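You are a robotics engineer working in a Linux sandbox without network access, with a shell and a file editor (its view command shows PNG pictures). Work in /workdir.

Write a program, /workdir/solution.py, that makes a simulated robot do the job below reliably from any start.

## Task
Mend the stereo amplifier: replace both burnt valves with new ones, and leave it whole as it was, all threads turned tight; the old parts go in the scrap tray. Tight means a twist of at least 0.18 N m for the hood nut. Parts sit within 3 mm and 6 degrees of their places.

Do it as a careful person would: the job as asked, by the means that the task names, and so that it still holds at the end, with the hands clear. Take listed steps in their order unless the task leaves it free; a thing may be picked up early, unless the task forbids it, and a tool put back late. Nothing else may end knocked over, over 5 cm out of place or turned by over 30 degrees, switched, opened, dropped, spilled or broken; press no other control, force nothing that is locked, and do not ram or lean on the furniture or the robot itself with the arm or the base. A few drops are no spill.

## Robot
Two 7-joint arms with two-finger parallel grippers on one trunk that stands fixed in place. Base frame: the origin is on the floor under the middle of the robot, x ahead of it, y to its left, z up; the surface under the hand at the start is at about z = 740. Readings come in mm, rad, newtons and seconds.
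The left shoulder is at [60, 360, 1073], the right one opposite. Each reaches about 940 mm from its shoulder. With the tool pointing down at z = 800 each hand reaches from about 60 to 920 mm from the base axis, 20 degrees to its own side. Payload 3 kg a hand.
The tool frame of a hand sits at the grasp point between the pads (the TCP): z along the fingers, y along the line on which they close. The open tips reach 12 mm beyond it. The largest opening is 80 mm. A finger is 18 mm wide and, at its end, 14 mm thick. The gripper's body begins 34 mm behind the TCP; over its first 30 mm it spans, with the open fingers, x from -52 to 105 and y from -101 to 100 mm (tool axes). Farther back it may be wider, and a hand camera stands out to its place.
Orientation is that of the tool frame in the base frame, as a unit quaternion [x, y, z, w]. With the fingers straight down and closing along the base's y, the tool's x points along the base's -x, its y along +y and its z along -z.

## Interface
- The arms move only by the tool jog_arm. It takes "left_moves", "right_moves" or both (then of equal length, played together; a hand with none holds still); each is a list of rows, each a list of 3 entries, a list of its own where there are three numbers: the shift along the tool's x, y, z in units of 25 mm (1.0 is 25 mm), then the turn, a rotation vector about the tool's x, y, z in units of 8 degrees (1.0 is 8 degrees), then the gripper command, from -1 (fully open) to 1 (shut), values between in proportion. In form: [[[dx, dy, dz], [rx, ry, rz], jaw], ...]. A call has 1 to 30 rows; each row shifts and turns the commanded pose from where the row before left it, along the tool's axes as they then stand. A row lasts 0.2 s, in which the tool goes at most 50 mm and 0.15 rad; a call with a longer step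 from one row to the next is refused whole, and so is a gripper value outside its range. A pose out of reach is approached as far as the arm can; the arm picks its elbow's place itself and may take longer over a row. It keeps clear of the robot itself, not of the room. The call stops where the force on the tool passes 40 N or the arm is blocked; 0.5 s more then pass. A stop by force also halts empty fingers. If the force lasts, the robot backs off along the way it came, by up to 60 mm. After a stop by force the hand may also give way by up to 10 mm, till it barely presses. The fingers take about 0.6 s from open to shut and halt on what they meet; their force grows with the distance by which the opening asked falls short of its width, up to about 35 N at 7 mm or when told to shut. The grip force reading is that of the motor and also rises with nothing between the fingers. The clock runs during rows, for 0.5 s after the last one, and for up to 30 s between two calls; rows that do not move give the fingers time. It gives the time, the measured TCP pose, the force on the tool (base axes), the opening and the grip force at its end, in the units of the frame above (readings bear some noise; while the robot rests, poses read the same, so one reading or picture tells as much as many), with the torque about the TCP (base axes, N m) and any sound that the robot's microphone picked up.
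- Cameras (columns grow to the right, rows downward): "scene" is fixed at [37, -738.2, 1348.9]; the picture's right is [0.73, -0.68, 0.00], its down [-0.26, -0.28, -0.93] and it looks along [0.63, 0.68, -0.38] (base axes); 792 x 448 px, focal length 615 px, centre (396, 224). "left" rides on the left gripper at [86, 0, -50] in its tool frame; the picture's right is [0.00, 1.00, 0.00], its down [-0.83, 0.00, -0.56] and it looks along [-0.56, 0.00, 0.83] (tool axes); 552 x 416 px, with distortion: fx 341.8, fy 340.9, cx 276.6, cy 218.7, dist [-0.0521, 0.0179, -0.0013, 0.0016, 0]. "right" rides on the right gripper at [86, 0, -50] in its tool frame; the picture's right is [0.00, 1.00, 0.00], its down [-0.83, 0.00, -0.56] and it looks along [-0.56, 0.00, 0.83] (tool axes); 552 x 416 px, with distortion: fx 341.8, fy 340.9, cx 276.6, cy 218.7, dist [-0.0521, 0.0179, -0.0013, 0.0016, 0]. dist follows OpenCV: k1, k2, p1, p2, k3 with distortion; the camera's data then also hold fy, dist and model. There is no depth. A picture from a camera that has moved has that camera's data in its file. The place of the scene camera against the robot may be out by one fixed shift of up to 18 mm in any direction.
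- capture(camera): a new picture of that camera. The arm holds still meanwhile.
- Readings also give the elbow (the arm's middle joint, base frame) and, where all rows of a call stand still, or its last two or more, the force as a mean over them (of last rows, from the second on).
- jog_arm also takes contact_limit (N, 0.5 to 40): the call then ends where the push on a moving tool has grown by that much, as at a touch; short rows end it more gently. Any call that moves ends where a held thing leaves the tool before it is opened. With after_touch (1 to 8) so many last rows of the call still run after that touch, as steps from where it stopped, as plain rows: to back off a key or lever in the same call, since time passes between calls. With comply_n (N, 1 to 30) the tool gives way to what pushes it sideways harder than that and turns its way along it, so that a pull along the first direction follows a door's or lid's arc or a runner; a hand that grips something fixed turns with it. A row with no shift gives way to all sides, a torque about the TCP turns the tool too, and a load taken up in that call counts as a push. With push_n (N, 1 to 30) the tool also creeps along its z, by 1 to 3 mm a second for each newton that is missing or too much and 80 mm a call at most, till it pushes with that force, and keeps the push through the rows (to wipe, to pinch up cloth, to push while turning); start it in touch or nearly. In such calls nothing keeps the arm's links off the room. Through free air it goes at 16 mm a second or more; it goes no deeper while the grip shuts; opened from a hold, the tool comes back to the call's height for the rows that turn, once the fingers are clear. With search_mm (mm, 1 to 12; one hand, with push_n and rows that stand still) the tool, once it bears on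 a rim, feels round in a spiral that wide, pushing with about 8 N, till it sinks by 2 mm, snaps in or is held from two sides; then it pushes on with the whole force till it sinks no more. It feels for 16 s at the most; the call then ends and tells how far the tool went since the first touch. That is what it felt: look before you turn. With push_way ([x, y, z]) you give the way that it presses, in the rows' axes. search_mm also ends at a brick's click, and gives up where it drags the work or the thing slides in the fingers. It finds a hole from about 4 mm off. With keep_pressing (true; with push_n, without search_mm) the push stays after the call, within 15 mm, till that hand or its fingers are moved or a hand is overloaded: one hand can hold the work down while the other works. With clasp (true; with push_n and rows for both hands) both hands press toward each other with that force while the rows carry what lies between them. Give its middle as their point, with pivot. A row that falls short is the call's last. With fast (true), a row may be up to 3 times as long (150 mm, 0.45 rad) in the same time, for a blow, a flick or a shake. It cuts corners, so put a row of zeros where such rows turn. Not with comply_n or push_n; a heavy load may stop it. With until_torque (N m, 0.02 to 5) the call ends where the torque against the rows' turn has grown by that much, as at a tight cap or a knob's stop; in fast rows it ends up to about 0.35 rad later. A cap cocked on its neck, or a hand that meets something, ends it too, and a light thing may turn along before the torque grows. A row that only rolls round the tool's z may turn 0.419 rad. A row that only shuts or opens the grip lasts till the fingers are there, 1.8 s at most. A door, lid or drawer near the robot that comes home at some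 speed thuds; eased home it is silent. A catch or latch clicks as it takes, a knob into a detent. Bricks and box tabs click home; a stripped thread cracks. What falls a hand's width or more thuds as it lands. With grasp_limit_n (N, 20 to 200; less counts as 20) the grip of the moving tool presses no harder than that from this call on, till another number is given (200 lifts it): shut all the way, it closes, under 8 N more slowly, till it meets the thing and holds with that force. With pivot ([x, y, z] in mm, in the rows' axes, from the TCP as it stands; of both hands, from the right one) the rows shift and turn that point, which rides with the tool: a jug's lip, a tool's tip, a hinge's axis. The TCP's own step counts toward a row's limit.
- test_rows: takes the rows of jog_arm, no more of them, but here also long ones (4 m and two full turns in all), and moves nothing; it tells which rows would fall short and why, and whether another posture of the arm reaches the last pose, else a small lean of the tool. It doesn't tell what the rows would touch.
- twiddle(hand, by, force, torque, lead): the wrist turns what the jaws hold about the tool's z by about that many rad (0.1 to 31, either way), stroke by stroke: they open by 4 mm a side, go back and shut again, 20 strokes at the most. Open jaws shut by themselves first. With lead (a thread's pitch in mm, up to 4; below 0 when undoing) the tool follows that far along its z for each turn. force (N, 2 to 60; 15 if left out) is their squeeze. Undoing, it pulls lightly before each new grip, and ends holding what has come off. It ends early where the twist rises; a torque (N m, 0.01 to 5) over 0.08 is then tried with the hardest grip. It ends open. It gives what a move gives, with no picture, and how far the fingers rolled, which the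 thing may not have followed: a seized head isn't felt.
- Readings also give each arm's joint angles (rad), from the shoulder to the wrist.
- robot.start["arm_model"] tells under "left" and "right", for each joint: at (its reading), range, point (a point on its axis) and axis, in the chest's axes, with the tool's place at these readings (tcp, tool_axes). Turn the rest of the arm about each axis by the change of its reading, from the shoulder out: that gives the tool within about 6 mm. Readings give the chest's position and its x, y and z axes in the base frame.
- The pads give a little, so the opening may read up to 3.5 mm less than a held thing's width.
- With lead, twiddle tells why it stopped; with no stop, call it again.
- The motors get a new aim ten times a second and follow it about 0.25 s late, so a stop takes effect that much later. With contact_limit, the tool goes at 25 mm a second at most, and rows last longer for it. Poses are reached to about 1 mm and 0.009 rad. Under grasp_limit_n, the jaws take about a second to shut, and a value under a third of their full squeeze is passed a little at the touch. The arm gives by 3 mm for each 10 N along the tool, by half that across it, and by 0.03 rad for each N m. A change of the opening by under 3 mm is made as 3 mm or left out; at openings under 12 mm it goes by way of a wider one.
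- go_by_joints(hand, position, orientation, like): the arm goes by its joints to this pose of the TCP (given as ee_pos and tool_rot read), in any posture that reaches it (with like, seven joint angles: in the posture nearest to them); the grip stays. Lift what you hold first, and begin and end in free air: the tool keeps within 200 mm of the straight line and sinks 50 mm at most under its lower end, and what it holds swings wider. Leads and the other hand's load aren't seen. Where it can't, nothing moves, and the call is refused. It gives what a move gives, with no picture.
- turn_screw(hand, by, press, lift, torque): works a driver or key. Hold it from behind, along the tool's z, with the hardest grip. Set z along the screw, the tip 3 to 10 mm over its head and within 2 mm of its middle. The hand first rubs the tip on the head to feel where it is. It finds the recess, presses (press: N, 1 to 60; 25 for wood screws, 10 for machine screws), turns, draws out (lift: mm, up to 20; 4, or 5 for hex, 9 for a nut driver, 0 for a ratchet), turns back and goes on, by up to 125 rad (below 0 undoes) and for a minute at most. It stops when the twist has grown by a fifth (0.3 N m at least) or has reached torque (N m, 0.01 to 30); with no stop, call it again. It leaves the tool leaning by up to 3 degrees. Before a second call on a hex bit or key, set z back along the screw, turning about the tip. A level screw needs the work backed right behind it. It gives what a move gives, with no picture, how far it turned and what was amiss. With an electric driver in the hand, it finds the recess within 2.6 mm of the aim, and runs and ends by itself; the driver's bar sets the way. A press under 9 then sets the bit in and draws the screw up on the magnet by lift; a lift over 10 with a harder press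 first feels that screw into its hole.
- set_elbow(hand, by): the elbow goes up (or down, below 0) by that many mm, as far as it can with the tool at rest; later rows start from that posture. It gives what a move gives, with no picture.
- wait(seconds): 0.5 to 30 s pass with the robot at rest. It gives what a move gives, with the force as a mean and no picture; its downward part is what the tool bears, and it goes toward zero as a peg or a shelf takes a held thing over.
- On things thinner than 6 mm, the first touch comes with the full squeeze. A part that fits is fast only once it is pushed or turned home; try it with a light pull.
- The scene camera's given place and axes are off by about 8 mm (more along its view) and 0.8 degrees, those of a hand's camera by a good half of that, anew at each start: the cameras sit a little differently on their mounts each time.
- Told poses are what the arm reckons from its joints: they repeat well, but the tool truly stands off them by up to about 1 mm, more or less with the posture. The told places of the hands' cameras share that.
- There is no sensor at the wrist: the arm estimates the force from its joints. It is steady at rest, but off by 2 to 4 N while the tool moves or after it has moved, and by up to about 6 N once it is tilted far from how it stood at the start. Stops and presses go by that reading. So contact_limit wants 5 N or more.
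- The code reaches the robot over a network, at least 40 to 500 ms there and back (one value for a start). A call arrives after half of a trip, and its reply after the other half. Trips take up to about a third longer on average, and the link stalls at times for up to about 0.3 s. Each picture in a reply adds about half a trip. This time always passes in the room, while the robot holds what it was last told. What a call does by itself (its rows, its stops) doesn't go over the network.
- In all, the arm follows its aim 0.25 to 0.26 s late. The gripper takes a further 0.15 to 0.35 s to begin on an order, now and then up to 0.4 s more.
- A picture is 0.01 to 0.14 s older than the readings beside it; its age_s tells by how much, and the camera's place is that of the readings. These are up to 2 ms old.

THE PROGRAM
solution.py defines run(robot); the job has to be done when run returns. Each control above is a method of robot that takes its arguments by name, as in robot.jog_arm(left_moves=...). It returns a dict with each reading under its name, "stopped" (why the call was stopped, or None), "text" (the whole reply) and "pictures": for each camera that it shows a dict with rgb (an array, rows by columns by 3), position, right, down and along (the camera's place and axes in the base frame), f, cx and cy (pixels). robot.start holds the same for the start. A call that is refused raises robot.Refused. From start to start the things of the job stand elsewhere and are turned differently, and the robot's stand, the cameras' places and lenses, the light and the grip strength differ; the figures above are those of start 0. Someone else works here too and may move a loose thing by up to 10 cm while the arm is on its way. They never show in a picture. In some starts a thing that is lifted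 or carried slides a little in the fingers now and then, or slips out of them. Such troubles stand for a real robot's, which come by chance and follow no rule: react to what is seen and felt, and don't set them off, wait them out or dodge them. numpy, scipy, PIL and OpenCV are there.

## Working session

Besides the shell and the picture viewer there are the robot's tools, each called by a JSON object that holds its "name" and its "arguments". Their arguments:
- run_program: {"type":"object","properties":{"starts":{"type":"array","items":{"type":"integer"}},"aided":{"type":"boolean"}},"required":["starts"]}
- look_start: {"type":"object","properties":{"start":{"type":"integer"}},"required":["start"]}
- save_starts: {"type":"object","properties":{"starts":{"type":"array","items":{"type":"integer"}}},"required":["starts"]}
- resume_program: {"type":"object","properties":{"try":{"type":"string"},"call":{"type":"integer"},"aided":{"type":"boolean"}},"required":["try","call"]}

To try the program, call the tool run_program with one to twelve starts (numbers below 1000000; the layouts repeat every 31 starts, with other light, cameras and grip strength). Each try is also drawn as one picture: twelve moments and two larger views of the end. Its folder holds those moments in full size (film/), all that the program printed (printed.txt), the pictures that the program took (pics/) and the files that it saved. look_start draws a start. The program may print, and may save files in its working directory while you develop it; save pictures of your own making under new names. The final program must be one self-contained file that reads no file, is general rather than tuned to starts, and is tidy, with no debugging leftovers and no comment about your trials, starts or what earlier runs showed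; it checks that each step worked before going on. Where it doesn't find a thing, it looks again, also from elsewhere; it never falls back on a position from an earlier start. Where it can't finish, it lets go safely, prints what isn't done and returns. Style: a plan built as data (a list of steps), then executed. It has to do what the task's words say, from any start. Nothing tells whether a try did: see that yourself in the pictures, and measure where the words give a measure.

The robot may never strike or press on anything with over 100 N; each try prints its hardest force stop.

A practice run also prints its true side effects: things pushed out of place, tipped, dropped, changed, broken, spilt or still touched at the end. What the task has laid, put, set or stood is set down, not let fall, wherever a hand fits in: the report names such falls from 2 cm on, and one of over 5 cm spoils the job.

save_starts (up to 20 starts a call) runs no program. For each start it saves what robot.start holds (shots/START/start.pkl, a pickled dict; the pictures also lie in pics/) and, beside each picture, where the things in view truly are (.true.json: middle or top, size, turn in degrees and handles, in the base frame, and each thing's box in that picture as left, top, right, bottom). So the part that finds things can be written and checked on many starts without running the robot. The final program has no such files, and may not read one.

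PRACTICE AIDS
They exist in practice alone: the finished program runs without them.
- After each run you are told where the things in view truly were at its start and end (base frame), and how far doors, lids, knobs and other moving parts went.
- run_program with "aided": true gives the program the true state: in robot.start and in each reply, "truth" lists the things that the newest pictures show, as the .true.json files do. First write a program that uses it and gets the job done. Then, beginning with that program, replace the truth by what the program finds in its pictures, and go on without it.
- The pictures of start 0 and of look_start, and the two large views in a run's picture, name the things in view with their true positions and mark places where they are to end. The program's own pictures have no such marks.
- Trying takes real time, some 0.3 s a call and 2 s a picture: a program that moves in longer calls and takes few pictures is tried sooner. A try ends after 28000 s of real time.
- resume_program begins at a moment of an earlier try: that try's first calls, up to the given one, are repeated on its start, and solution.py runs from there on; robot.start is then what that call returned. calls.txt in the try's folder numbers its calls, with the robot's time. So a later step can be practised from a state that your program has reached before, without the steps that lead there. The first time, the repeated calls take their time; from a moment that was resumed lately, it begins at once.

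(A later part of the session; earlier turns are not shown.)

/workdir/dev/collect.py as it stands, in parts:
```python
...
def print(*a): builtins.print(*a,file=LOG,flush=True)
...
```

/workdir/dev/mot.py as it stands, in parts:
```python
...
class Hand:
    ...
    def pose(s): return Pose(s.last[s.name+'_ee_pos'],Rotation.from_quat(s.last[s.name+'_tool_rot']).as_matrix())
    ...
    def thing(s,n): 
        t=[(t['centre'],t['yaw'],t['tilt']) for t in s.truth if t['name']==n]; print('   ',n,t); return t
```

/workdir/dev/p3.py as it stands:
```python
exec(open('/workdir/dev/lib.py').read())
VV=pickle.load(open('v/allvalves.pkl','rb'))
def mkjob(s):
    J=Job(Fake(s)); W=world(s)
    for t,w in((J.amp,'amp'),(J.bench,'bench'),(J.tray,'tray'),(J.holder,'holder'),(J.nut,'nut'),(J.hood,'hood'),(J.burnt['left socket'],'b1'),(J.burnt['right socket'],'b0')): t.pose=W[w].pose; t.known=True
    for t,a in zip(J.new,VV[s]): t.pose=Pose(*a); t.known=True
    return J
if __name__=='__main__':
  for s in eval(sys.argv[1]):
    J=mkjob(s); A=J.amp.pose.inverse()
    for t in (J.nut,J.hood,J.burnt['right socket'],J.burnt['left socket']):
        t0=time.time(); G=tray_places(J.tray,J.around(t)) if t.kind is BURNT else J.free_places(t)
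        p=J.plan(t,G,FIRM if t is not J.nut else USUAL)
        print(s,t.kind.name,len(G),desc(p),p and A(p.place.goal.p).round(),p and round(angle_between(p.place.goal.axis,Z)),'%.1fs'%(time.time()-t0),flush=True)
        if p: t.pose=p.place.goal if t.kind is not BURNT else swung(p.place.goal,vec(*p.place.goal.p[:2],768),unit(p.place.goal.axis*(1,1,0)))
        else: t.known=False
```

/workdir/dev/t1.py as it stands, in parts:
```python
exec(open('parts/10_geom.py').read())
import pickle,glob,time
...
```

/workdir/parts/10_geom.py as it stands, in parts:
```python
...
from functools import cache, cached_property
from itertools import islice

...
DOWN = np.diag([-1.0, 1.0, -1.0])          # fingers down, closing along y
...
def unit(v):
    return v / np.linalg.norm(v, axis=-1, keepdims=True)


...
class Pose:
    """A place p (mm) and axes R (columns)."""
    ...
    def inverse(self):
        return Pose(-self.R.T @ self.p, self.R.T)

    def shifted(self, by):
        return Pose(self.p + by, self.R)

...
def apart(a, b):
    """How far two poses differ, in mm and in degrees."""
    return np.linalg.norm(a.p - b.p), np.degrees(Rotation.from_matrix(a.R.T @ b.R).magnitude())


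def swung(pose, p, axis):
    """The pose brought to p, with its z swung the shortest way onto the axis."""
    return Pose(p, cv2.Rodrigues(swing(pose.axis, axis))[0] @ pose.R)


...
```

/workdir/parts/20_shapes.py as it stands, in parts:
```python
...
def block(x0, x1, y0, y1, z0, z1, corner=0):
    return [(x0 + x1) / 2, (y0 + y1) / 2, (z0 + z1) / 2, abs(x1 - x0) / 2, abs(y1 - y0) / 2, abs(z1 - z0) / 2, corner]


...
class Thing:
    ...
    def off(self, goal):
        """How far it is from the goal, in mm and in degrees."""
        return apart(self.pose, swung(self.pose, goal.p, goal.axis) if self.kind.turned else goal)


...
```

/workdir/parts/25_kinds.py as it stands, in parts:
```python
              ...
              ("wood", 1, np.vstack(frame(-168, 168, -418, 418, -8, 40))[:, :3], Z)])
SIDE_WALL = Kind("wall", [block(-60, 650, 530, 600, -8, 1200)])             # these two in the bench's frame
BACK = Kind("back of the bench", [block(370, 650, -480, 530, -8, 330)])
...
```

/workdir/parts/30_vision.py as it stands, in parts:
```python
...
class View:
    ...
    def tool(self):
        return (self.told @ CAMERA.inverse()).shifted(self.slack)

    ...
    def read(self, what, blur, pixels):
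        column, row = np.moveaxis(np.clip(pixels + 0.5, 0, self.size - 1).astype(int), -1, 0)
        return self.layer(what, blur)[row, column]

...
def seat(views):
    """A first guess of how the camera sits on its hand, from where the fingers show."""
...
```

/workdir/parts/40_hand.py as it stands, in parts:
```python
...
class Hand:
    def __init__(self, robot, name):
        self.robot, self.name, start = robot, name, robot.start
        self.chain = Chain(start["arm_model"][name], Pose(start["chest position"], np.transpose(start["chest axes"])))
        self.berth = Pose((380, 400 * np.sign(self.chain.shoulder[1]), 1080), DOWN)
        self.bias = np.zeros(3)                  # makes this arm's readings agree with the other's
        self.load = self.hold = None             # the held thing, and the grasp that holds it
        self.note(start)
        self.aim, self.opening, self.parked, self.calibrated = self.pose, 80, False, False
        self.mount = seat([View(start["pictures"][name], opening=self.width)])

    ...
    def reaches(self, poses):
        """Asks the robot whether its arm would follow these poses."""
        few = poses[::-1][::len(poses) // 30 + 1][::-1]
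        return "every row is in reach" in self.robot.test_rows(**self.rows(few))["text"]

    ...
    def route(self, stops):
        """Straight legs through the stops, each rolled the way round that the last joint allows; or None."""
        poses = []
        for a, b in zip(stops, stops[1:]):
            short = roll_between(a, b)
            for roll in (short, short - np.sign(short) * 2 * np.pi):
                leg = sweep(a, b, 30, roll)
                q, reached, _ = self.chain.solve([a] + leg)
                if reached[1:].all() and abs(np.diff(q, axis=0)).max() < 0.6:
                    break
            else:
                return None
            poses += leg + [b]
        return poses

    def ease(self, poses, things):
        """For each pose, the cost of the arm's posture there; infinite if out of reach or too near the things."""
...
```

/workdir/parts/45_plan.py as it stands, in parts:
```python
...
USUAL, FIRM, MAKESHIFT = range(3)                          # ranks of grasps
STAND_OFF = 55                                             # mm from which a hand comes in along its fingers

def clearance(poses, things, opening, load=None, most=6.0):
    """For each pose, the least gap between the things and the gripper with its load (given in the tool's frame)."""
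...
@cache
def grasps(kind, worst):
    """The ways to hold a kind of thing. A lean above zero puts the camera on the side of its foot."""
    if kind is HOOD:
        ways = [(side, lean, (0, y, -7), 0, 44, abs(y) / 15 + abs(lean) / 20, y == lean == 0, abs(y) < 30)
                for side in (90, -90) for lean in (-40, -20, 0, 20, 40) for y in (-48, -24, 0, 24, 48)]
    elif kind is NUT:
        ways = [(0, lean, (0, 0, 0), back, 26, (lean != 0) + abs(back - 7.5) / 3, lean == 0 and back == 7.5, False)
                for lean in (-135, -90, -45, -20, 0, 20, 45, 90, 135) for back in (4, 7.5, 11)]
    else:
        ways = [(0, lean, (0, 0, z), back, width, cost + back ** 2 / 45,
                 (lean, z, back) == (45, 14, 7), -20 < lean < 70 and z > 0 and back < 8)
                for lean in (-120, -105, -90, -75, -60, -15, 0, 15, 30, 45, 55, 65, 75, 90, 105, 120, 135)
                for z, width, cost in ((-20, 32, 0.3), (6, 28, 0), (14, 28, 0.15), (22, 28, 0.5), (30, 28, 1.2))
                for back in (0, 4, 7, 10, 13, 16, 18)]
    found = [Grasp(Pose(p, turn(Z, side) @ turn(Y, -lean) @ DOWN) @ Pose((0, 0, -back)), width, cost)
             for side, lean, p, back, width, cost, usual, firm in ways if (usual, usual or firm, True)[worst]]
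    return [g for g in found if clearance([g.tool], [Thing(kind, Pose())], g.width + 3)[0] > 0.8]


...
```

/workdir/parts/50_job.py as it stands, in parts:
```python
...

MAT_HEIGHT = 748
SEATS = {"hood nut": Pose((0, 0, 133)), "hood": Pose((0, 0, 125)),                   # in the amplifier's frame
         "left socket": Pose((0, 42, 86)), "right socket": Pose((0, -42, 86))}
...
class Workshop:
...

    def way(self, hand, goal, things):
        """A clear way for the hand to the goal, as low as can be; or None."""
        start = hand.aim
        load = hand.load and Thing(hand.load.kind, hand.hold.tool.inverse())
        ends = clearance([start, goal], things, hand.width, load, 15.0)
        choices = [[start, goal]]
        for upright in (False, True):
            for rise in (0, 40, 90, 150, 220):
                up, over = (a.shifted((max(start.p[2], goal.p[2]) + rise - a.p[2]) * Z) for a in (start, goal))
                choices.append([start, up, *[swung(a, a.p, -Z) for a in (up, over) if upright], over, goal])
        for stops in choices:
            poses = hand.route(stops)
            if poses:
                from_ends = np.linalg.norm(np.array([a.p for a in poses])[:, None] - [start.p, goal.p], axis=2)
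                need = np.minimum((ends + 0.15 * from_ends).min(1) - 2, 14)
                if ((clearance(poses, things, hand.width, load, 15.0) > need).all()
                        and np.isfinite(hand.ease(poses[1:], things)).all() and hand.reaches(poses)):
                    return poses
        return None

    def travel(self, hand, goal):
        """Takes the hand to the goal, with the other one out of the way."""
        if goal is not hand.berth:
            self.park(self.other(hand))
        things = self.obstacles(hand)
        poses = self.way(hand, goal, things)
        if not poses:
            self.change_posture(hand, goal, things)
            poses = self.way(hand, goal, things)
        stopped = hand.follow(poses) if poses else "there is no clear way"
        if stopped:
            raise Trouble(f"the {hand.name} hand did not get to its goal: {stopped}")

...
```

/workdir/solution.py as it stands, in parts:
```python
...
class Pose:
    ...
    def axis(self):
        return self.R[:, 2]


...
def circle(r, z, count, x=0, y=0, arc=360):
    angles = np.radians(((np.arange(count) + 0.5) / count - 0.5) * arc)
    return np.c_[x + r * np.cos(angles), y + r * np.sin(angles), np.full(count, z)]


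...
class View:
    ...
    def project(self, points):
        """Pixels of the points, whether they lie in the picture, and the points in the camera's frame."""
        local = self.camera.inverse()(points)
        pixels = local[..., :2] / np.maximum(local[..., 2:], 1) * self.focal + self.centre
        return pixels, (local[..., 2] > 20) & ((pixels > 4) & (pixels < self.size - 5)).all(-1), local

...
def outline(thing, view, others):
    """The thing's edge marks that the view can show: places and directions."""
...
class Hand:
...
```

View /workdir/v/a.png

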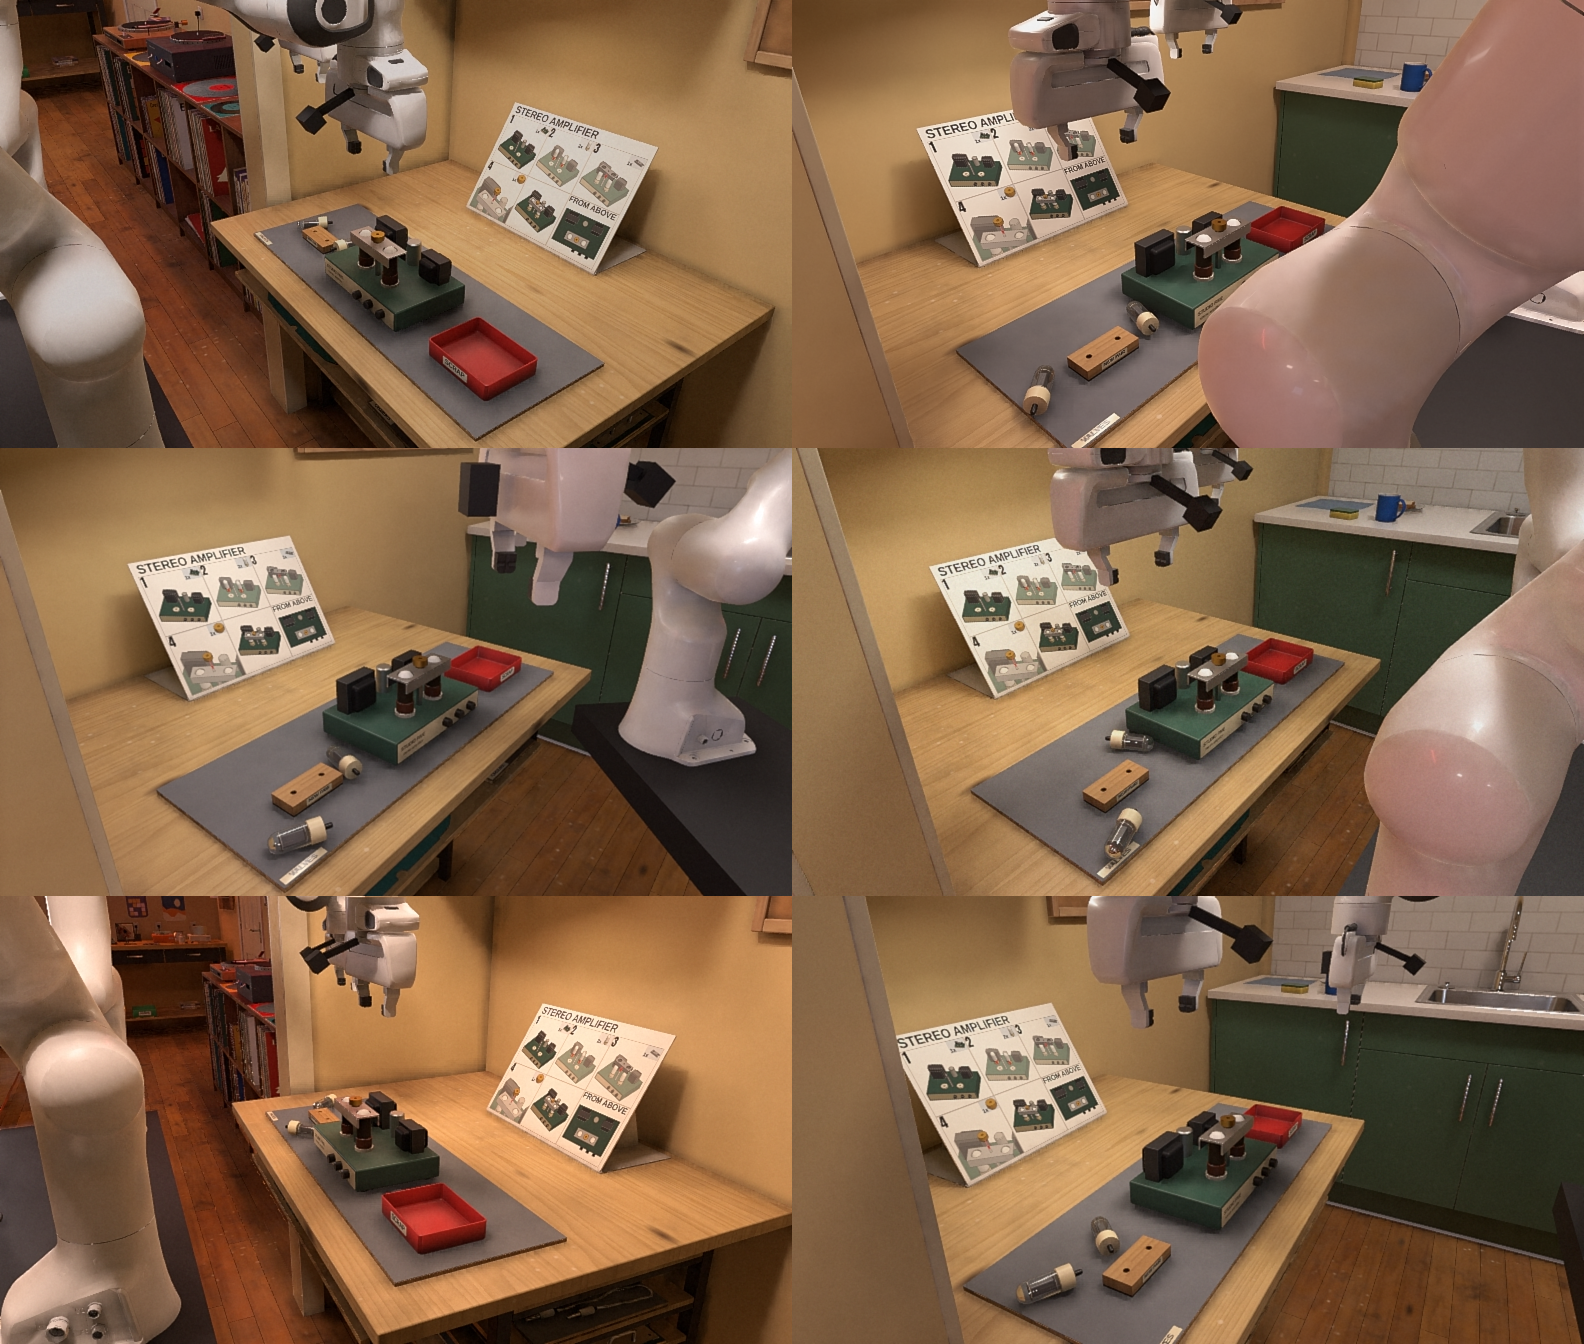

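```bash
cd /workdir && export OMP_NUM_THREADS=1 && python - <<'EOF'
import re
p='parts/50_job.py'; s=open(p).read()
old=s[s.index('    def way(self, hand, goal, things):'):s.index('    def travel(self')]
new='''    def way(self, hand, goal, things):
        """A clear way for the hand to the goal; or None."""
        start = hand.aim
        load = hand.load and Thing(hand.load.kind, hand.hold.tool.inverse())
        ends = clearance([start, goal], things, hand.width, load, 20.0)
        for poses in filter(None, map(hand.route, detours(start, goal, hand.chain.shoulder))):
            from_ends = np.linalg.norm(np.array([a.p for a in poses])[:, None] - [start.p, goal.p], axis=2)
            need = np.minimum((ends + 0.15 * from_ends).min(1) - 2, 18)
            if ((clearance(poses, things, hand.width, load, 20.0) > need).all()
                    and np.isfinite(hand.ease(poses[1:], things)).all() and hand.reaches(poses)):
                return poses
        return None

'''
s=s.replace(old,new)
s=s.replace('''MAT_HEIGHT = 748
''','')
open(p,'w').write(s)
p='parts/45_plan.py'; s=open(p).read()
s=s.replace('''STAND_OFF = 55 ''','''MAT_HEIGHT = 748
STAND_OFF = 55 ''')
s=s.replace('''@cache
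def grasps(''','''def detours(start, goal, shoulder):
    """Lists of stops from start to goal: straight, then ever higher, drawn in toward the shoulder, and upright."""
    yield [start, goal]
    for upright, inward, height in product((False, True), (0, 0.5, 1), (120, 170, 220, 280, 340)):
        up, over = (a.shifted(max(MAT_HEIGHT + height - a.p[2], 0) * (Z + inward * unit((shoulder - a.p) * (1, 1, 0))))
                    for a in (start, goal))
        yield [start, up, *[swung(a, a.p, -Z) for a in (up, over) if upright], over, goal]


@cache
def grasps(''')
open(p,'w').write(s)
p='parts/10_geom.py'; s=open(p).read()
s=s.replace('from itertools import islice','from itertools import islice, product')
open(p,'w').write(s)
p='parts/40_hand.py'; s=open(p).read()
s=s.replace('Pose((380, 400 * np.sign(self.chain.shoulder[1]), 1080), DOWN)','Pose((330, 480 * np.sign(self.chain.shoulder[1]), 1230), DOWN)')
s=s.replace('''        for a, b in zip(stops, stops[1:]):
            short''','''        for a, b in (leg for leg in zip(stops, stops[1:]) if max(apart(*leg)) > 0.01 or len(stops) == 2):
            short''')
open(p,'w').write(s)
EOF
(timeout 1500 python dev/p4.py 'range(0,31,2)' > v/o1.txt 2>&1 &) ; (timeout 1500 python dev/p4.py 'range(1,31,2)' > v/o2.txt 2>&1 &); sleep 570; cat v/o1.txt v/o2.txt
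```

```text
0 1149 71s nut:l0/0.1 >[-65, 192]1.7 hoo:l0/0.0 >[-65, 368]2.5 bur:r45/0.5 >[25, -269]2.8 bur:r30/1.0 >[-11, -270]5.1 new:l-90/0.7 >[95, 336]5.8 new:l45/1.5 new:l-90/1.3 >[95, 336]4.9 new:l45/1.6 hoo:l0/0.8 nut:l0/0.1
2 1094 58s nut:r0/0.1 >[159, -192]0.7 hoo:r0/0.0 >[175, -336]1.7 bur:r45/0.6 >[24, -304]2.2 bur:r15/0.2 >[21, -256]3.0 new:l-105/0.4 >[-49, 368]3.2 new:r45/1.0 new:l90/6.6 >[127, 240]9.0 new:l45/1.2 hoo:r0/0.8 nut:r0/0.1
4 988 79s nut:r0/0.1 >[159, -192]0.7 hoo:r0/0.0 >[175, -336]1.7 bur:r45/0.5 >[24, -256]2.1 bur:r15/0.2 >[15, -316]3.4 new:r55/2.3 new:r-105/3.7 >[-65, 368]6.3 new:l45/1.0 hoo:r0/0.8 nut:r0/0.1
6 897 45s nut:r0/0.1 >[159, -192]0.7 hoo:r0/0.0 >[175, -336]1.7 bur:r45/0.5 >[24, -304]2.1 bur:r15/0.2 >[15, -244]3.4 new:r55/2.2 new:l45/2.3 hoo:r0/0.8 nut:r0/0.1
8 961 74s nut:r0/0.1 >[-65, -176]1.8 hoo:r0/0.0 >[143, -336]3.0 bur:r45/0.5 >[21, -316]2.6 bur:r30/0.7 >[15, -244]3.8 new:l0/0.2 new:l90/4.0 >[111, 368]6.4 new:l45/1.3 hoo:r0/1.4 nut:r0/0.1
10 954 68s nut:r0/0.1 >[143, -288]1.7 hoo:l0/0.0 >[127, 368]2.4 bur:r45/0.5 >[21, -316]2.6 bur:r30/0.8 >[15, -244]3.9 new:r45/2.4 new:l55/2.3 hoo:l0/0.8 nut:r0/0.6
12 1018 53s nut:r0/0.1 >[159, -240]0.8 hoo:r0/0.0 >[159, -368]1.9 bur:r45/0.5 >[24, -304]2.2 bur:r-15/0.2 >[15, -244]3.5 new:l-105/0.7 >[-65, 272]5.2 new:l45/2.0 new:l90/4.6 >[111, 320]6.8 new:l45/1.2 hoo:r0/0.8 nut:r0/0.1
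14 968 38s nut:r0/0.1 >[159, -192]0.7 hoo:r0/0.0 >[175, -336]1.8 bur:r45/0.5 >[24, -304]2.1 bur:r-15/0.2 >[15, -244]3.3 new:r45/1.3 new:l90/0.4 >[127, 224]2.7 new:l45/1.3 hoo:r0/0.8 nut:r0/0.1
16 1035 48s nut:r0/0.1 >[175, -176]0.7 hoo:r0/0.0 >[175, -320]1.8 bur:r45/0.7 >[24, -304]2.3 bur:r15/0.2 >[21, -256]3.0 new:l45/0.6 new:r-90/3.6 >[143, 208]6.1 new:l45/1.1 hoo:r0/0.9 nut:r0/0.1
1 689 75s nut:r0/0.1 >[159, -192]0.7 hoo:r0/0.0 >[175, -336]1.7 bur:r45/0.5 >[24, -256]2.1 bur:r15/0.2 >[15, -316]3.4 new:r45/2.3 new:l-90/0.1 >[-49, 368]2.4 POSTURE left [612. 273. 814.] [665. 292. 805.] TROUBLE plug a new valve into the left socket: the left hand did not get to its goal: there is no clear way
3 956 42s nut:r0/0.1 >[159, -192]0.7 hoo:r0/0.0 >[175, -336]1.7 bur:r45/0.5 >[24, -304]2.1 bur:r-15/0.2 >[15, -244]3.3 new:l45/3.2 new:l75/6.7 >[127, 240]9.1 new:l45/1.3 hoo:r0/0.8 nut:r0/0.1
5 972 37s nut:r0/0.1 >[159, -192]0.7 hoo:r0/0.0 >[175, -336]1.8 bur:r45/0.5 >[24, -304]2.1 bur:r15/0.2 >[15, -244]3.3 new:l45/2.6 new:l90/0.4 >[-33, 368]2.6 new:l45/1.0 hoo:r0/0.8 nut:r0/0.1
7 802 78s nut:r0/0.1 >[159, -192]0.7 hoo:r0/0.0 >[175, -336]1.7 bur:r45/0.5 >[24, -304]2.1 bur:r15/0.2 >[15, -244]3.4 new:l-105/0.4 >[-65, 368]3.5 new:r55/0.9 new:l-90/0.1 >[-49, 368]2.5 POSTURE left [612. 323. 814.] [665. 342. 805.] TROUBLE plug a new valve into the left socket: the left hand did not get to its goal: there is no clear way
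9 975 59s nut:r0/0.1 >[-65, -176]1.8 hoo:r0/0.0 >[143, -336]3.0 bur:r45/0.5 >[21, -316]2.6 bur:r30/0.7 >[15, -244]3.8 new:r45/2.1 new:l90/0.1 >[111, 368]2.4 new:l45/1.3 hoo:r0/1.4 nut:r0/0.1
11 966 64s nut:r0/0.1 >[159, -192]0.7 hoo:r0/0.0 >[175, -336]1.7 bur:r45/0.5 >[24, -304]2.1 bur:r15/0.2 >[15, -244]3.4 new:r45/2.4 new:l-90/0.4 >[127, 240]2.7 new:l45/1.2 hoo:r0/0.8 nut:r0/0.1
13 720 46s nut:r0/0.1 >[159, -192]0.7 hoo:r0/0.0 >[175, -336]1.7 bur:r45/0.6 >[24, -304]2.2 bur:r15/0.2 >[21, -256]3.0 new:r55/2.4 new:r-90/0.3 >[-65, 368]2.8 POSTURE left [ 330.  480. 1230.] [499. 342. 805.] TROUBLE plug a new valve into the left socket: the left hand did not get to its goal: there is no clear way
15 789 76s nut:r0/0.1 >[159, -192]0.7 hoo:r0/0.0 >[175, -336]1.7 bur:r45/0.5 >[24, -304]2.1 bur:r15/0.2 >[15, -244]3.4 new:l90/0.1 >[-65, 336]3.4 new:r45/1.2 new:l-90/0.3 >[-49, 368]2.8 POSTURE left [588. 314. 815.] [665. 342. 805.] TROUBLE plug a new valve into the left socket: the left hand did not get to its goal: there is no clear way
17 1009 40s nut:r0/0.1 >[-65, -176]1.8 hoo:l0/0.0 >[127, 368]2.4 bur:r45/0.5 >[21, -316]2.6 bur:r30/0.6 >[15, -244]3.7 new:l45/2.9 new:l-75/2.5 >[127, 208]5.3 new:l45/1.5 hoo:l0/0.8 nut:l0/0.1
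19 681 50s nut:r0/0.1 >[159, -192]0.7 hoo:r0/0.0 >[175, -336]1.7 bur:r45/0.5 >[24, -304]2.1 bur:r15/0.5 >[15, -244]3.6 new:l45/2.5 new:l-75/0.7 >[-65, 368]3.0 POSTURE left [536. 319. 817.] [599. 342. 805.] TROUBLE plug a new valve into the left socket: the left hand did not get to its goal: there is no clear way
```

```bash
cd /workdir && export OMP_NUM_THREADS=1 && sleep 200; tail -n +10 v/o1.txt; tail -n +11 v/o2.txt; pkill -f p4.py; python - <<'EOF'
p='parts/45_plan.py'; s=open(p).read()
s=s.replace('''def detours(start, goal, shoulder):
    """Lists of stops from start to goal: straight, then ever higher, drawn in toward the shoulder, and upright."""''','''def detours(start, goal, centre):
    """Lists of stops from start to goal: straight, then ever higher, drawn in toward the centre, and upright."""''')
s=s.replace('unit((shoulder - a.p) * (1, 1, 0))','unit((centre - a.p) * (1, 1, 0))')
open(p,'w').write(s)
p='parts/50_job.py'; s=open(p).read()
s=s.replace('detours(start, goal, hand.chain.shoulder)','detours(start, goal, 0.3 * hand.chain.shoulder)')
open(p,'w').write(s)
p='parts/25_kinds.py'; s=open(p).read()
s=s.replace('block(-60, 650, 530, 600, -8, 1200)','block(-75, 650, 515, 600, -8, 1200)')
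open(p,'w').write(s)
EOF
(timeout 1500 python dev/p4.py '[1,7,13,15,19]' > v/o3.txt 2>&1 &) ; (timeout 1500 python dev/p4.py '[26,27,28,29,30]' > v/o4.txt 2>&1 &); sleep 360; cat v/o3.txt v/o4.txt
```

```text
18 1060 58s nut:r0/0.1 >[175, -176]0.9 hoo:r0/0.0 >[175, -320]2.0 bur:r45/0.7 >[24, -304]2.3 bur:r15/0.3 >[21, -256]3.1 new:r90/0.4 >[-65, 368]2.9 new:r45/0.7 new:r-105/4.1 >[-65, 352]7.1 cal left 2 new:l45/0.9 hoo:r0/1.0 nut:r0/0.3
20 1208 77s nut:r0/0.1 >[-65, -176]1.8 hoo:l0/0.0 >[-65, 368]3.4 bur:r45/0.5 >[25, -269]2.8 bur:r15/0.9 >[61, -270]5.1 new:l-90/0.8 >[-65, 192]5.4 new:r45/1.7 new:l-90/6.2 >[-65, 224]9.3 new:l45/1.3 hoo:l0/0.8 nut:r0/0.1
22 1050 56s nut:r0/0.1 >[159, -192]0.7 hoo:r0/0.0 >[175, -336]1.7 bur:r45/0.5 >[24, -304]2.1 bur:r-15/0.2 >[15, -244]3.4 new:l90/0.1 >[-65, 272]3.3 new:r45/1.0 new:l90/0.3 >[111, 336]2.8 new:l45/1.3 hoo:r0/0.8 nut:r0/0.1
24 1151 49s nut:r0/0.1 >[-65, -176]1.8 hoo:r0/0.0 >[143, -368]3.1 bur:r45/0.5 >[21, -316]2.6 bur:r30/0.6 >[15, -244]3.7 new:l-90/0.4 >[-65, 176]4.1 new:r45/1.0 new:l-90/0.4 >[111, 368]2.7 new:l45/1.3 hoo:r0/1.4 nut:r0/0.1
21 948 61s nut:r0/0.1 >[159, -192]0.7 hoo:r0/0.0 >[175, -336]1.7 bur:r45/0.5 >[24, -304]2.1 bur:r15/0.2 >[15, -244]3.4 new:r55/2.9 new:l105/1.2 >[95, 368]3.9 new:l45/1.2 hoo:r0/0.8 nut:r0/0.1
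23 982 38s nut:r0/0.1 >[159, -192]0.7 hoo:r0/0.0 >[175, -336]1.7 bur:r45/0.5 >[24, -304]2.1 bur:r-15/0.2 >[15, -244]3.4 new:r45/1.3 new:l-105/1.9 >[127, 240]4.2 new:l45/1.2 hoo:r0/0.8 nut:r0/0.1
25 1130 71s nut:r0/0.1 >[-65, -176]1.8 hoo:r0/0.0 >[143, -336]3.0 bur:r45/0.5 >[21, -316]2.6 bur:r30/0.7 >[15, -244]3.8 new:l-90/0.1 >[-65, 192]4.4 new:r45/0.9 new:l-90/3.0 >[127, 240]5.6 new:l45/1.3 hoo:r0/1.4 nut:r0/0.1
27 1034 37s nut:r0/0.1 >[159, -192]0.7 hoo:r0/0.0 >[175, -336]1.8 bur:r45/0.7 >[24, -304]2.2 bur:r15/0.2 >[21, -256]3.0 new:l45/1.3 new:l-120/1.0 >[175, 224]3.7 new:l45/1.2 hoo:r0/0.8 nut:r0/0.1
1 994 80s nut:r0/0.1 >[159, -192]0.7 hoo:r0/0.0 >[175, -336]1.7 bur:r45/0.5 >[24, -256]2.1 bur:r15/0.2 >[15, -316]3.4 new:r45/2.3 new:l-90/0.1 >[-65, 368]2.5 new:l45/1.0 hoo:r0/0.8 nut:r0/0.1
7 1057 75s nut:r0/0.1 >[159, -192]0.7 hoo:r0/0.0 >[175, -336]1.7 bur:r45/0.5 >[24, -304]2.1 bur:r15/0.2 >[15, -244]3.4 new:l-105/0.4 >[-65, 368]3.5 new:r55/0.9 new:l90/0.1 >[-65, 368]2.5 new:l45/1.0 hoo:r0/0.8 nut:r0/0.1
13 1002 43s nut:r0/0.1 >[159, -192]0.7 hoo:r0/0.0 >[175, -336]1.7 bur:r45/0.6 >[24, -304]2.2 bur:r15/0.2 >[21, -256]3.0 new:r55/2.4 new:r-90/0.1 >[-65, 352]2.8 new:l45/1.1 hoo:r0/0.8 nut:r0/0.1
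15 1077 72s nut:r0/0.1 >[159, -192]0.7 hoo:r0/0.0 >[175, -336]1.7 bur:r45/0.5 >[24, -304]2.1 bur:r15/0.2 >[15, -244]3.4 new:l90/0.1 >[-65, 336]3.4 new:r45/1.2 new:l-90/0.3 >[111, 224]2.9 new:l45/1.3 hoo:r0/0.8 nut:r0/0.1
19 952 46s nut:r0/0.1 >[159, -192]0.7 hoo:r0/0.0 >[175, -336]1.7 bur:r45/0.5 >[24, -304]2.1 bur:r15/0.5 >[15, -244]3.6 new:l45/2.5 new:l75/0.7 >[-65, 368]3.1 new:l45/1.0 hoo:r0/0.8 nut:r0/0.1
26 1075 77s nut:l0/0.1 >[79, 368]1.9 hoo:l0/0.0 >[95, 256]4.9 bur:r45/0.5 >[25, -269]2.8 bur:r30/1.0 >[-11, -270]5.1 new:l90/0.1 >[-65, 368]4.4 new:l45/1.0 new:l105/2.1 >[-65, 368]5.1 new:l45/1.2 hoo:l0/1.6 nut:l0/0.1
27 1034 39s nut:r0/0.1 >[159, -192]0.7 hoo:r0/0.0 >[175, -336]1.8 bur:r45/0.7 >[24, -304]2.2 bur:r15/0.2 >[21, -256]3.0 new:l45/1.3 new:l-120/1.0 >[175, 224]3.7 new:l45/1.2 hoo:r0/0.8 nut:r0/0.1
28 1003 48s nut:r0/0.1 >[159, -192]0.7 hoo:r0/0.0 >[175, -336]1.7 bur:r45/0.5 >[24, -304]2.1 bur:r15/0.5 >[15, -244]3.6 new:l-90/0.3 >[143, 240]3.3 new:r45/1.8 new:l55/2.5 hoo:r0/0.8 nut:r0/0.1
29 928 35s nut:r0/0.1 >[159, -192]0.7 hoo:r0/0.0 >[175, -336]1.8 bur:r45/0.5 >[24, -304]2.1 bur:r-15/0.2 >[15, -244]3.3 new:r45/1.4 new:l90/0.0 >[95, 352]2.2 new:l45/1.2 hoo:r0/0.8 nut:r0/0.1
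30 1102 79s nut:r0/0.1 >[143, -192]1.4 hoo:r0/0.0 >[-65, 240]3.1 bur:r45/0.4 >[21, -244]2.6 bur:r30/1.6 >[15, -328]4.4 new:l-90/0.1 >[-17, 368]2.9 new:r45/1.1 new:l90/0.3 >[111, 368]3.0 new:l45/1.4 hoo:r0/0.8 nut:r0/0.6
```

```bash
cd /workdir && df -h . | tail -1; du -sh runs; python -c "
import json
for t in json.load(open('shots/2/pics/000_scene.true.json'))['things']: print(t)
"; cat dev/collect.py | head -60; cat runs/012_start3/calls.txt | tail -8; ls runs/012_start3/pics | head
```

```text
/dev/vda        252G  1.9G   80G   3% /
373M	runs
{'name': 'valve hood', 'centre': [554.0, 2.0, 862.0], 'size': [132.0, 44.0, 21.0], 'yaw': -90.0, 'tilt': 0, 'foot_top_z': [852.0, 873.0], 'box': [405, 234, 460, 280]}
{'name': 'new valve', 'centre': [631.0, 259.0, 764.0], 'size': [32.0, 32.0, 88.0], 'yaw': 92.0, 'tilt': 92, 'foot_top_z': [746.0, 781.0], 'box': [283, 367, 330, 420]}
{'name': 'new valve', 'centre': [574.0, 189.0, 764.0], 'size': [32.0, 32.0, 88.0], 'yaw': 0.0, 'tilt': 92, 'foot_top_z': [746.0, 781.0], 'box': [341, 357, 403, 389]}
{'name': 'hood nut', 'centre': [554.0, 2.0, 881.0], 'size': [27.0, 27.0, 16.0], 'yaw': -90.0, 'tilt': 0, 'foot_top_z': [873.0, 889.0], 'box': [426, 236, 443, 251]}
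{'name': 'burnt valve', 'centre': [554.0, 44.0, 834.0], 'size': [32.0, 32.0, 88.0], 'yaw': -90.0, 'tilt': 0, 'foot_top_z': [790.0, 878.0], 'box': [414, 255, 435, 305]}
{'name': 'burnt valve', 'centre': [554.0, -40.0, 834.0], 'size': [32.0, 32.0, 88.0], 'yaw': -90.0, 'tilt': 0, 'foot_top_z': [790.0, 878.0], 'box': [437, 236, 451, 283]}
{'name': 'scrap', 'top': [579.0, -278.0, 752.0], 'size': [144.0, 114.0], 'yaw': -90.0}
{'name': 'valve holder', 'centre': [569.0, 262.0, 758.0], 'size': [100.0, 48.0, 20.0], 'yaw': -90.0, 'tilt': 0, 'foot_top_z': [748.0, 768.0], 'box': [311, 376, 385, 448]}
{'name': 'stereo amplifier', 'centre': [582.0, 2.0, 817.0], 'size': [260.0, 183.0, 138.0], 'yaw': -90.0, 'tilt': 0, 'foot_top_z': [748.0, 886.0], 'box': [328, 234, 486, 365]}
{'name': 'scrap tray', 'centre': [579.0, -278.0, 765.0], 'size': [150.0, 120.0, 35.0], 'yaw': -90.0, 'tilt': 0, 'foot_top_z': [748.0, 783.0], 'box': [440, 227, 501, 273]}
{'name': 'kit board', 'centre': [609.0, 2.0, 744.0], 'size': [800.0, 300.0, 8.0], 'yaw': -90.0, 'tilt': 0, 'foot_top_z': [740.0, 748.0], 'box': [157, 228, 531, 448]}
import pickle,time,builtins
LOG=open('log.txt','w')
def print(*a): builtins.print(*a,file=LOG,flush=True)
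np.set_printoptions(precision=2, suppress=True, linewidth=160)
ROOM=Kind('room',[block(-95,205,-400,400,-8,0),block(-152,650,-480,530,-50,-8),block(0,700,530,600,-8,1200),block(-64,122,-131,131,0,142)])
def viewposes(target,dist,pitches,yaws,row=-0.12):
    out=[]
    for p in pitches:
        for y in yaws:
            R=turn(Z,y)@DOWN@turn(Y,p)
            out.append(Pose(target-R@CAMERA(dist*unit(vec(0,row,1))),R))
    return out
def travel(h,goal,things):
    for up in (0,50,100):
        z=max(h.aim.p[2],goal.p[2])+up
        way=[h.aim,Pose((*h.aim.p[:2],z),h.aim.R),Pose((*goal.p[:2],z),goal.R),goal] if up else [h.aim,goal]
        legs=[h.route(a,b,45) for a,b in zip(way,way[1:])]
        if any(l is None for l in legs): continue
        poses=sum(legs,[])
        if h.clearance(poses,things).min()<15 or not np.isfinite(h.ease(poses,things)).all(): continue
        if not h.reaches(poses):
            print('  test_rows says no:',h.robot.test_rows(**h.rows(poses[::-1][::len(poses)//30+1][::-1]))['text'][:300]); return False
        s=h.follow(poses)
        if s: print('  stop',s)
        return True
    return False
def snap(h,name):
    h.follow([h.aim]*3)
    r=h.robot.capture(camera=h.name); pic=r['pictures'][h.name]
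    pickle.dump(dict(pic=pic,read={**{k:v for k,v in h.reply.items() if k!='pictures'},'truth':r.get('truth')}),open(name+'.pkl','wb'))
def run(robot):
    t0=time.time()
    pickle.dump(dict(robot.start),open('start.pkl','wb'))
    t=[t for t in robot.start['truth'] if t['name']=='hood nut'][0]
    B=level(*t['centre'][:2],748,t['yaw']+90); things=[Thing(ROOM,B)]
    H={n:Hand(robot,n) for n in('left','right')}
    def park(h):
        for x,y in((380,400),(330,400),(300,330),(380,250)):
            if travel(h,Pose((x,h.side*y,1080),DOWN),things): return
        print('no park',h.name)
    park(H['left'])
    for n in('right','left'):
        h=H[n]; k=0
        jobs=[((0,0,100),230,y) for y in(0,90,-90,180)]+[((0,0,110),170,30),((0,0,80),200,1),((0,0,80),200,-81),((0,0,80),200,81)]
        jobs+=[((40,-280,10),330,0)] if n=='right' else []
        jobs+=[((20,270,10),330,0),((20,270,10),300,-70),((20,270,10),300,70)] if n=='left' or B.p[1]<-300 else []
        for tgt,dist,yaw in jobs:
            if k==4: h.grip(44)
            C=viewposes(B(tgt),dist,(-10,5,20,34) if yaw%10==0 else (-30,-25,-20,-15),np.arange(-60,61,20)+yaw+B.yaw)
            cost=h.ease(C,things)+np.repeat([1.2,0.5,0,0.1],7)+np.tile(abs(np.arange(-3,4))*0.3,4)+np.where(h.clearance(C,things)<15,np.inf,0)
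            for i in np.argsort(cost)[:4]:
                if np.isfinite(cost[i]) and travel(h,C[i],things):
                    snap(h,f'{n[0]}{k}'); print(n,k,h.reply['time_s'],h.pose.p,h.joints,h.chain.solve([h.pose])[0][0]); break
            else: print(n,k,'none')
            k+=1
        if n=='right': park(h)
    print('real',time.time()-t0)
83 313.6 s jog_arm
84 313.7 s capture
85 380.4 s twiddle
86 380.5 s capture
87 445.6 s twiddle
88 445.7 s capture
89 482.6 s twiddle
90 482.8 s capture
084_right.json
084_right.png
088_right.json
088_right.png
092_right.json
092_right.png
095_right.json
095_right.png
097_right.json
097_right.png
```

```bash
cd /workdir && cat > dev/wrap.py <<'EOF'


# ================================================================ development logging
import builtins, pickle, time, traceback, sys as _sys
_LOG = open('log.txt', 'w')
_S = dict(t=0, n=0, truth=[], call=0, t0=time.time(), cpu=time.process_time())
np.set_printoptions(precision=1, suppress=True, linewidth=200)
def log(*a): builtins.print('%6.1f' % _S['t'], *a, file=_LOG, flush=True)
def print(*a): builtins.print('[%.0f]' % _S['t'], *a); log('PRINT', *a)
class Proxy:
    def __init__(s, r): s.r, s.start, s.Refused = r, r.start, r.Refused
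    def __getattr__(s, name):
        def call(**k):
            try: r = getattr(s.r, name)(**k)
            except s.Refused as e: log('   REFUSED', name, e); raise
            _S['call'] += 1; _S['t'] = r.get('time_s', _S['t'])
            if r.get('truth'): _S['truth'] = r['truth']
            if name == 'capture': _S['pic'] = r['pictures'][k['camera']]
            o = {a: (len(b) if a.endswith('moves') else b) for a, b in k.items() if a != 'push_way'}
            if name == 'test_rows':
                if 'every row is in reach' not in r['text']: log('   test_rows', r['text'][:300].replace('\n', ' '))
            elif name != 'capture':
                h = k.get('hand') or ('left' if 'left_moves' in k else 'right')
                if r.get('stopped') or r.get('heard') or name != 'jog_arm' or len(o) > 1 or np.linalg.norm(r[h + '_ft_force']) > 8:
                    log('   #%d' % _S['call'], name, o, np.array(r[h + '_ee_pos']), 'F', np.array(r[h + '_ft_force']), 'w', r[h + '_width'], '|', r.get('stopped'), '|', r.get('heard', ''), r.get('fingers rolled', ''))
            return r
        return call
_NAMES = {'amplifier': 'stereo amplifier', 'nut': 'hood nut', 'hood': 'valve hood', 'tray': 'scrap tray', 'holder': 'valve holder', 'bench': 'kit board'}
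_MID = {'amplifier': (28, 0, 69), 'hood': (0, 0, -10.5), 'tray': (0, 0, 17.5), 'holder': (0, 0, 10), 'bench': (0, 0, -4)}
def _desc(t):
    if t.pose is None: return t.kind.name + ' none'
    p = t.pose(_MID.get(t.kind.name, (0, 0, 0))); tilt = np.degrees(np.arccos(np.clip(t.pose.axis[2], -1, 1)))
    s = f'{t.kind.name} {p} tilt {tilt:.1f} ' + (f'dir {np.degrees(np.arctan2(t.pose.axis[1], t.pose.axis[0])):.0f}' if t.kind.turned else f'yaw {t.pose.yaw:.1f}')
    c = [a for a in _S['truth'] if a['name'] == _NAMES.get(t.kind.name, t.kind.name) and 'centre' in a]
    if c:
        a = min(c, key=lambda a: np.linalg.norm(p - a['centre'])); s += f" ERR {p - a['centre']} (true tilt {a.get('tilt')} yaw {a.get('yaw')})"
    return s
def _draw(v, things, name):
    im = np.clip(np.exp(v.image) - 20, 0, 255)[..., ::-1].astype(np.uint8); S = 2
    im = cv2.resize(im, None, fx=S, fy=S, interpolation=cv2.INTER_CUBIC)
    for P, _ in [outline(t, v, things) for t in things] + ([outline(Thing(v.fingers, v.tool), v, None)] if v.fingers else []):
        for p in v.project(P)[0]: cv2.circle(im, tuple(np.round(((p + .5) * S - .5) * 8).astype(int)), 8, (255, 255, 0), -1, cv2.LINE_AA, 3)
    cv2.imwrite(name, im, [cv2.IMWRITE_JPEG_QUALITY, 88])
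def _state(job): return [(t.kind.name, t.known, None if t.pose is None else (t.pose.p, t.pose.R)) for t in job.things]
_look = Hand.look
def look(self):
    v = _look(self); _S['n'] += 1; v.n = _S['n']; job = _S['job']
    pic = dict(_S['pic']); pic['rgb'] = cv2.imencode('.png', pic['rgb'])[1]
    pickle.dump(dict(pic=pic, mount=(self.mount.p, self.mount.R), width=self.width, bias=self.bias, truth=_S['truth'], state=_state(job), hand=self.name,
                     load=self.load and job.things.index(self.load), fitted={k: job.things.index(t) for k, t in job.fitted.items()}), open('v%03d.pkl' % v.n, 'wb'))
    log('  look', v.n, self.name, '#%d' % _S['call'], self.pose.p, 'axis', np.round(self.pose.axis * 100).astype(int), 'w', self.width, 'q', self.joints)
    return v
Hand.look = look
_fit, _rate = fit, rate
def fit(*a, **k):
    r = _fit(*a, **k); _S['fit'] = ' '.join('%.2f/%d' % x for x in r)
    if _sys._getframe(1).f_code.co_name == 'calibrate': log('    fit', _S['fit'])
    return r
def _wrap(cls, name, before=None, after=None):
    f = getattr(cls, name)
    def g(self, *a, **k):
        x = before(self, *a, **k) if before else None
        r = f(self, *a, **k)
        if after: after(self, r, x, *a, **k)
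        return r
    setattr(cls, name, g)
def _settled(job, r, was, thing, views, *a, **k):
    c = _rate(thing.kind, thing.pose.p[None], thing.pose.R[None], views, 1.5)
    log('    settle', 'OK ' if r else 'BAD', _S['fit'], 'e %.2f c %.2f' % (c[0][0], c[1][0]), _desc(thing))
def _shown(job, r, was, thing, views, *a, **k):
    log('   %s' % ('seen' if r else 'NOT SEEN'), _desc(thing), 'moved %.1f mm %.1f deg' % thing.off(was) if was and thing.pose else '')
    for v in views:
        if hasattr(v, 'n'): _draw(v, [t for t in job.things if t.known or t is thing and t.pose], 'a%03d.jpg' % v.n)
_wrap(Workshop, 'settle', None, _settled)
for _n in ('track', 'spot'): _wrap(Workshop, _n, lambda j, t, *a, **k: t.pose, _shown)
def _cal(job, r, was, hand):
    if not was: log('  calibrated', hand.name, hand.calibrated, hand.mount.p, np.degrees(Rotation.from_matrix(hand.mount.R).as_rotvec()), 'bias', hand.bias, _desc(job.amp))
_wrap(Workshop, 'calibrate', lambda j, h: h.calibrated, _cal)
_wrap(Workshop, 'change_posture', lambda j, h, g, t: log('  POSTURE', h.name, h.aim.p, g.p, h.joints))
_wrap(Job, 'find_bench', None, lambda j, *a: log('  ', _desc(j.bench), '|', _desc(j.amp)))
def _lean(g): return np.degrees(np.arctan2(g.tool.axis[0], -g.tool.axis[2]))
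_wrap(Job, 'approach', lambda j, h, t, pick: log(' approach', h.name, _desc(t), 'lean %.0f cost %.1f' % (_lean(pick.grasp), pick.cost), pick.grasp.tool.p), lambda j, r, *a: log('  approach ->', r))
_wrap(Job, 'lift', None, lambda j, r, x, h, t, w: log('  lifted, width', h.width))
_wrap(Job, 'hover', lambda j, h, place, *a, **k: log(' hover', h.name, place.goal.p, 'cost %.1f' % place.cost), lambda j, r, x, h, place, *a, **k: log('  hover ->', r.p - place.tool.p, '%.1f deg' % apart(r, place.tool)[1]))
_wrap(Job, 'release', lambda j, h: log('  release', _desc(h.load) if h.load else None, 'w', h.width))
_wrap(Job, 'check_seat', None, lambda j, r, x, h, t, n: log('  seated', n, '%.1f mm %.1f deg' % t.off(j.seat(n))))
_wrap(Job, 'recover', lambda j: log(' recover'))
_wrap(Job, '__init__', None, lambda j, *a: _S.update(job=j))
_attempt, _run = attempt, run
def attempt(job, what, *a):
    log('STEP', what, '#%d' % _S['call']); return _attempt(job, what, *a)
def run(robot):
    _S['truth'] = robot.start.get('truth') or []
    pickle.dump(dict(robot.start), open('start.pkl', 'wb'))
    try: _run(Proxy(robot))
    except Exception: log(traceback.format_exc()); builtins.print(traceback.format_exc()[-600:])
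    builtins.print('robot %.0f s, real %.0f s, cpu %.0f s, %d calls, %d looks' % (_S['t'], time.time() - _S['t0'], time.process_time() - _S['cpu'], _S['call'], _S['n']))
EOF
cat > dev/mk.sh <<'EOF'
#!/bin/sh
cd /workdir
if [ "$1" = final ]; then cat parts/*.py > solution.py; else cat parts/*.py dev/wrap.py > solution.py; fi
python -c "exec(open('solution.py').read().replace(\"open('log.txt', 'w')\",'None'))" && wc -l solution.py
EOF
chmod +x dev/mk.sh; dev/mk.sh
```

```text
1443 solution.py
```

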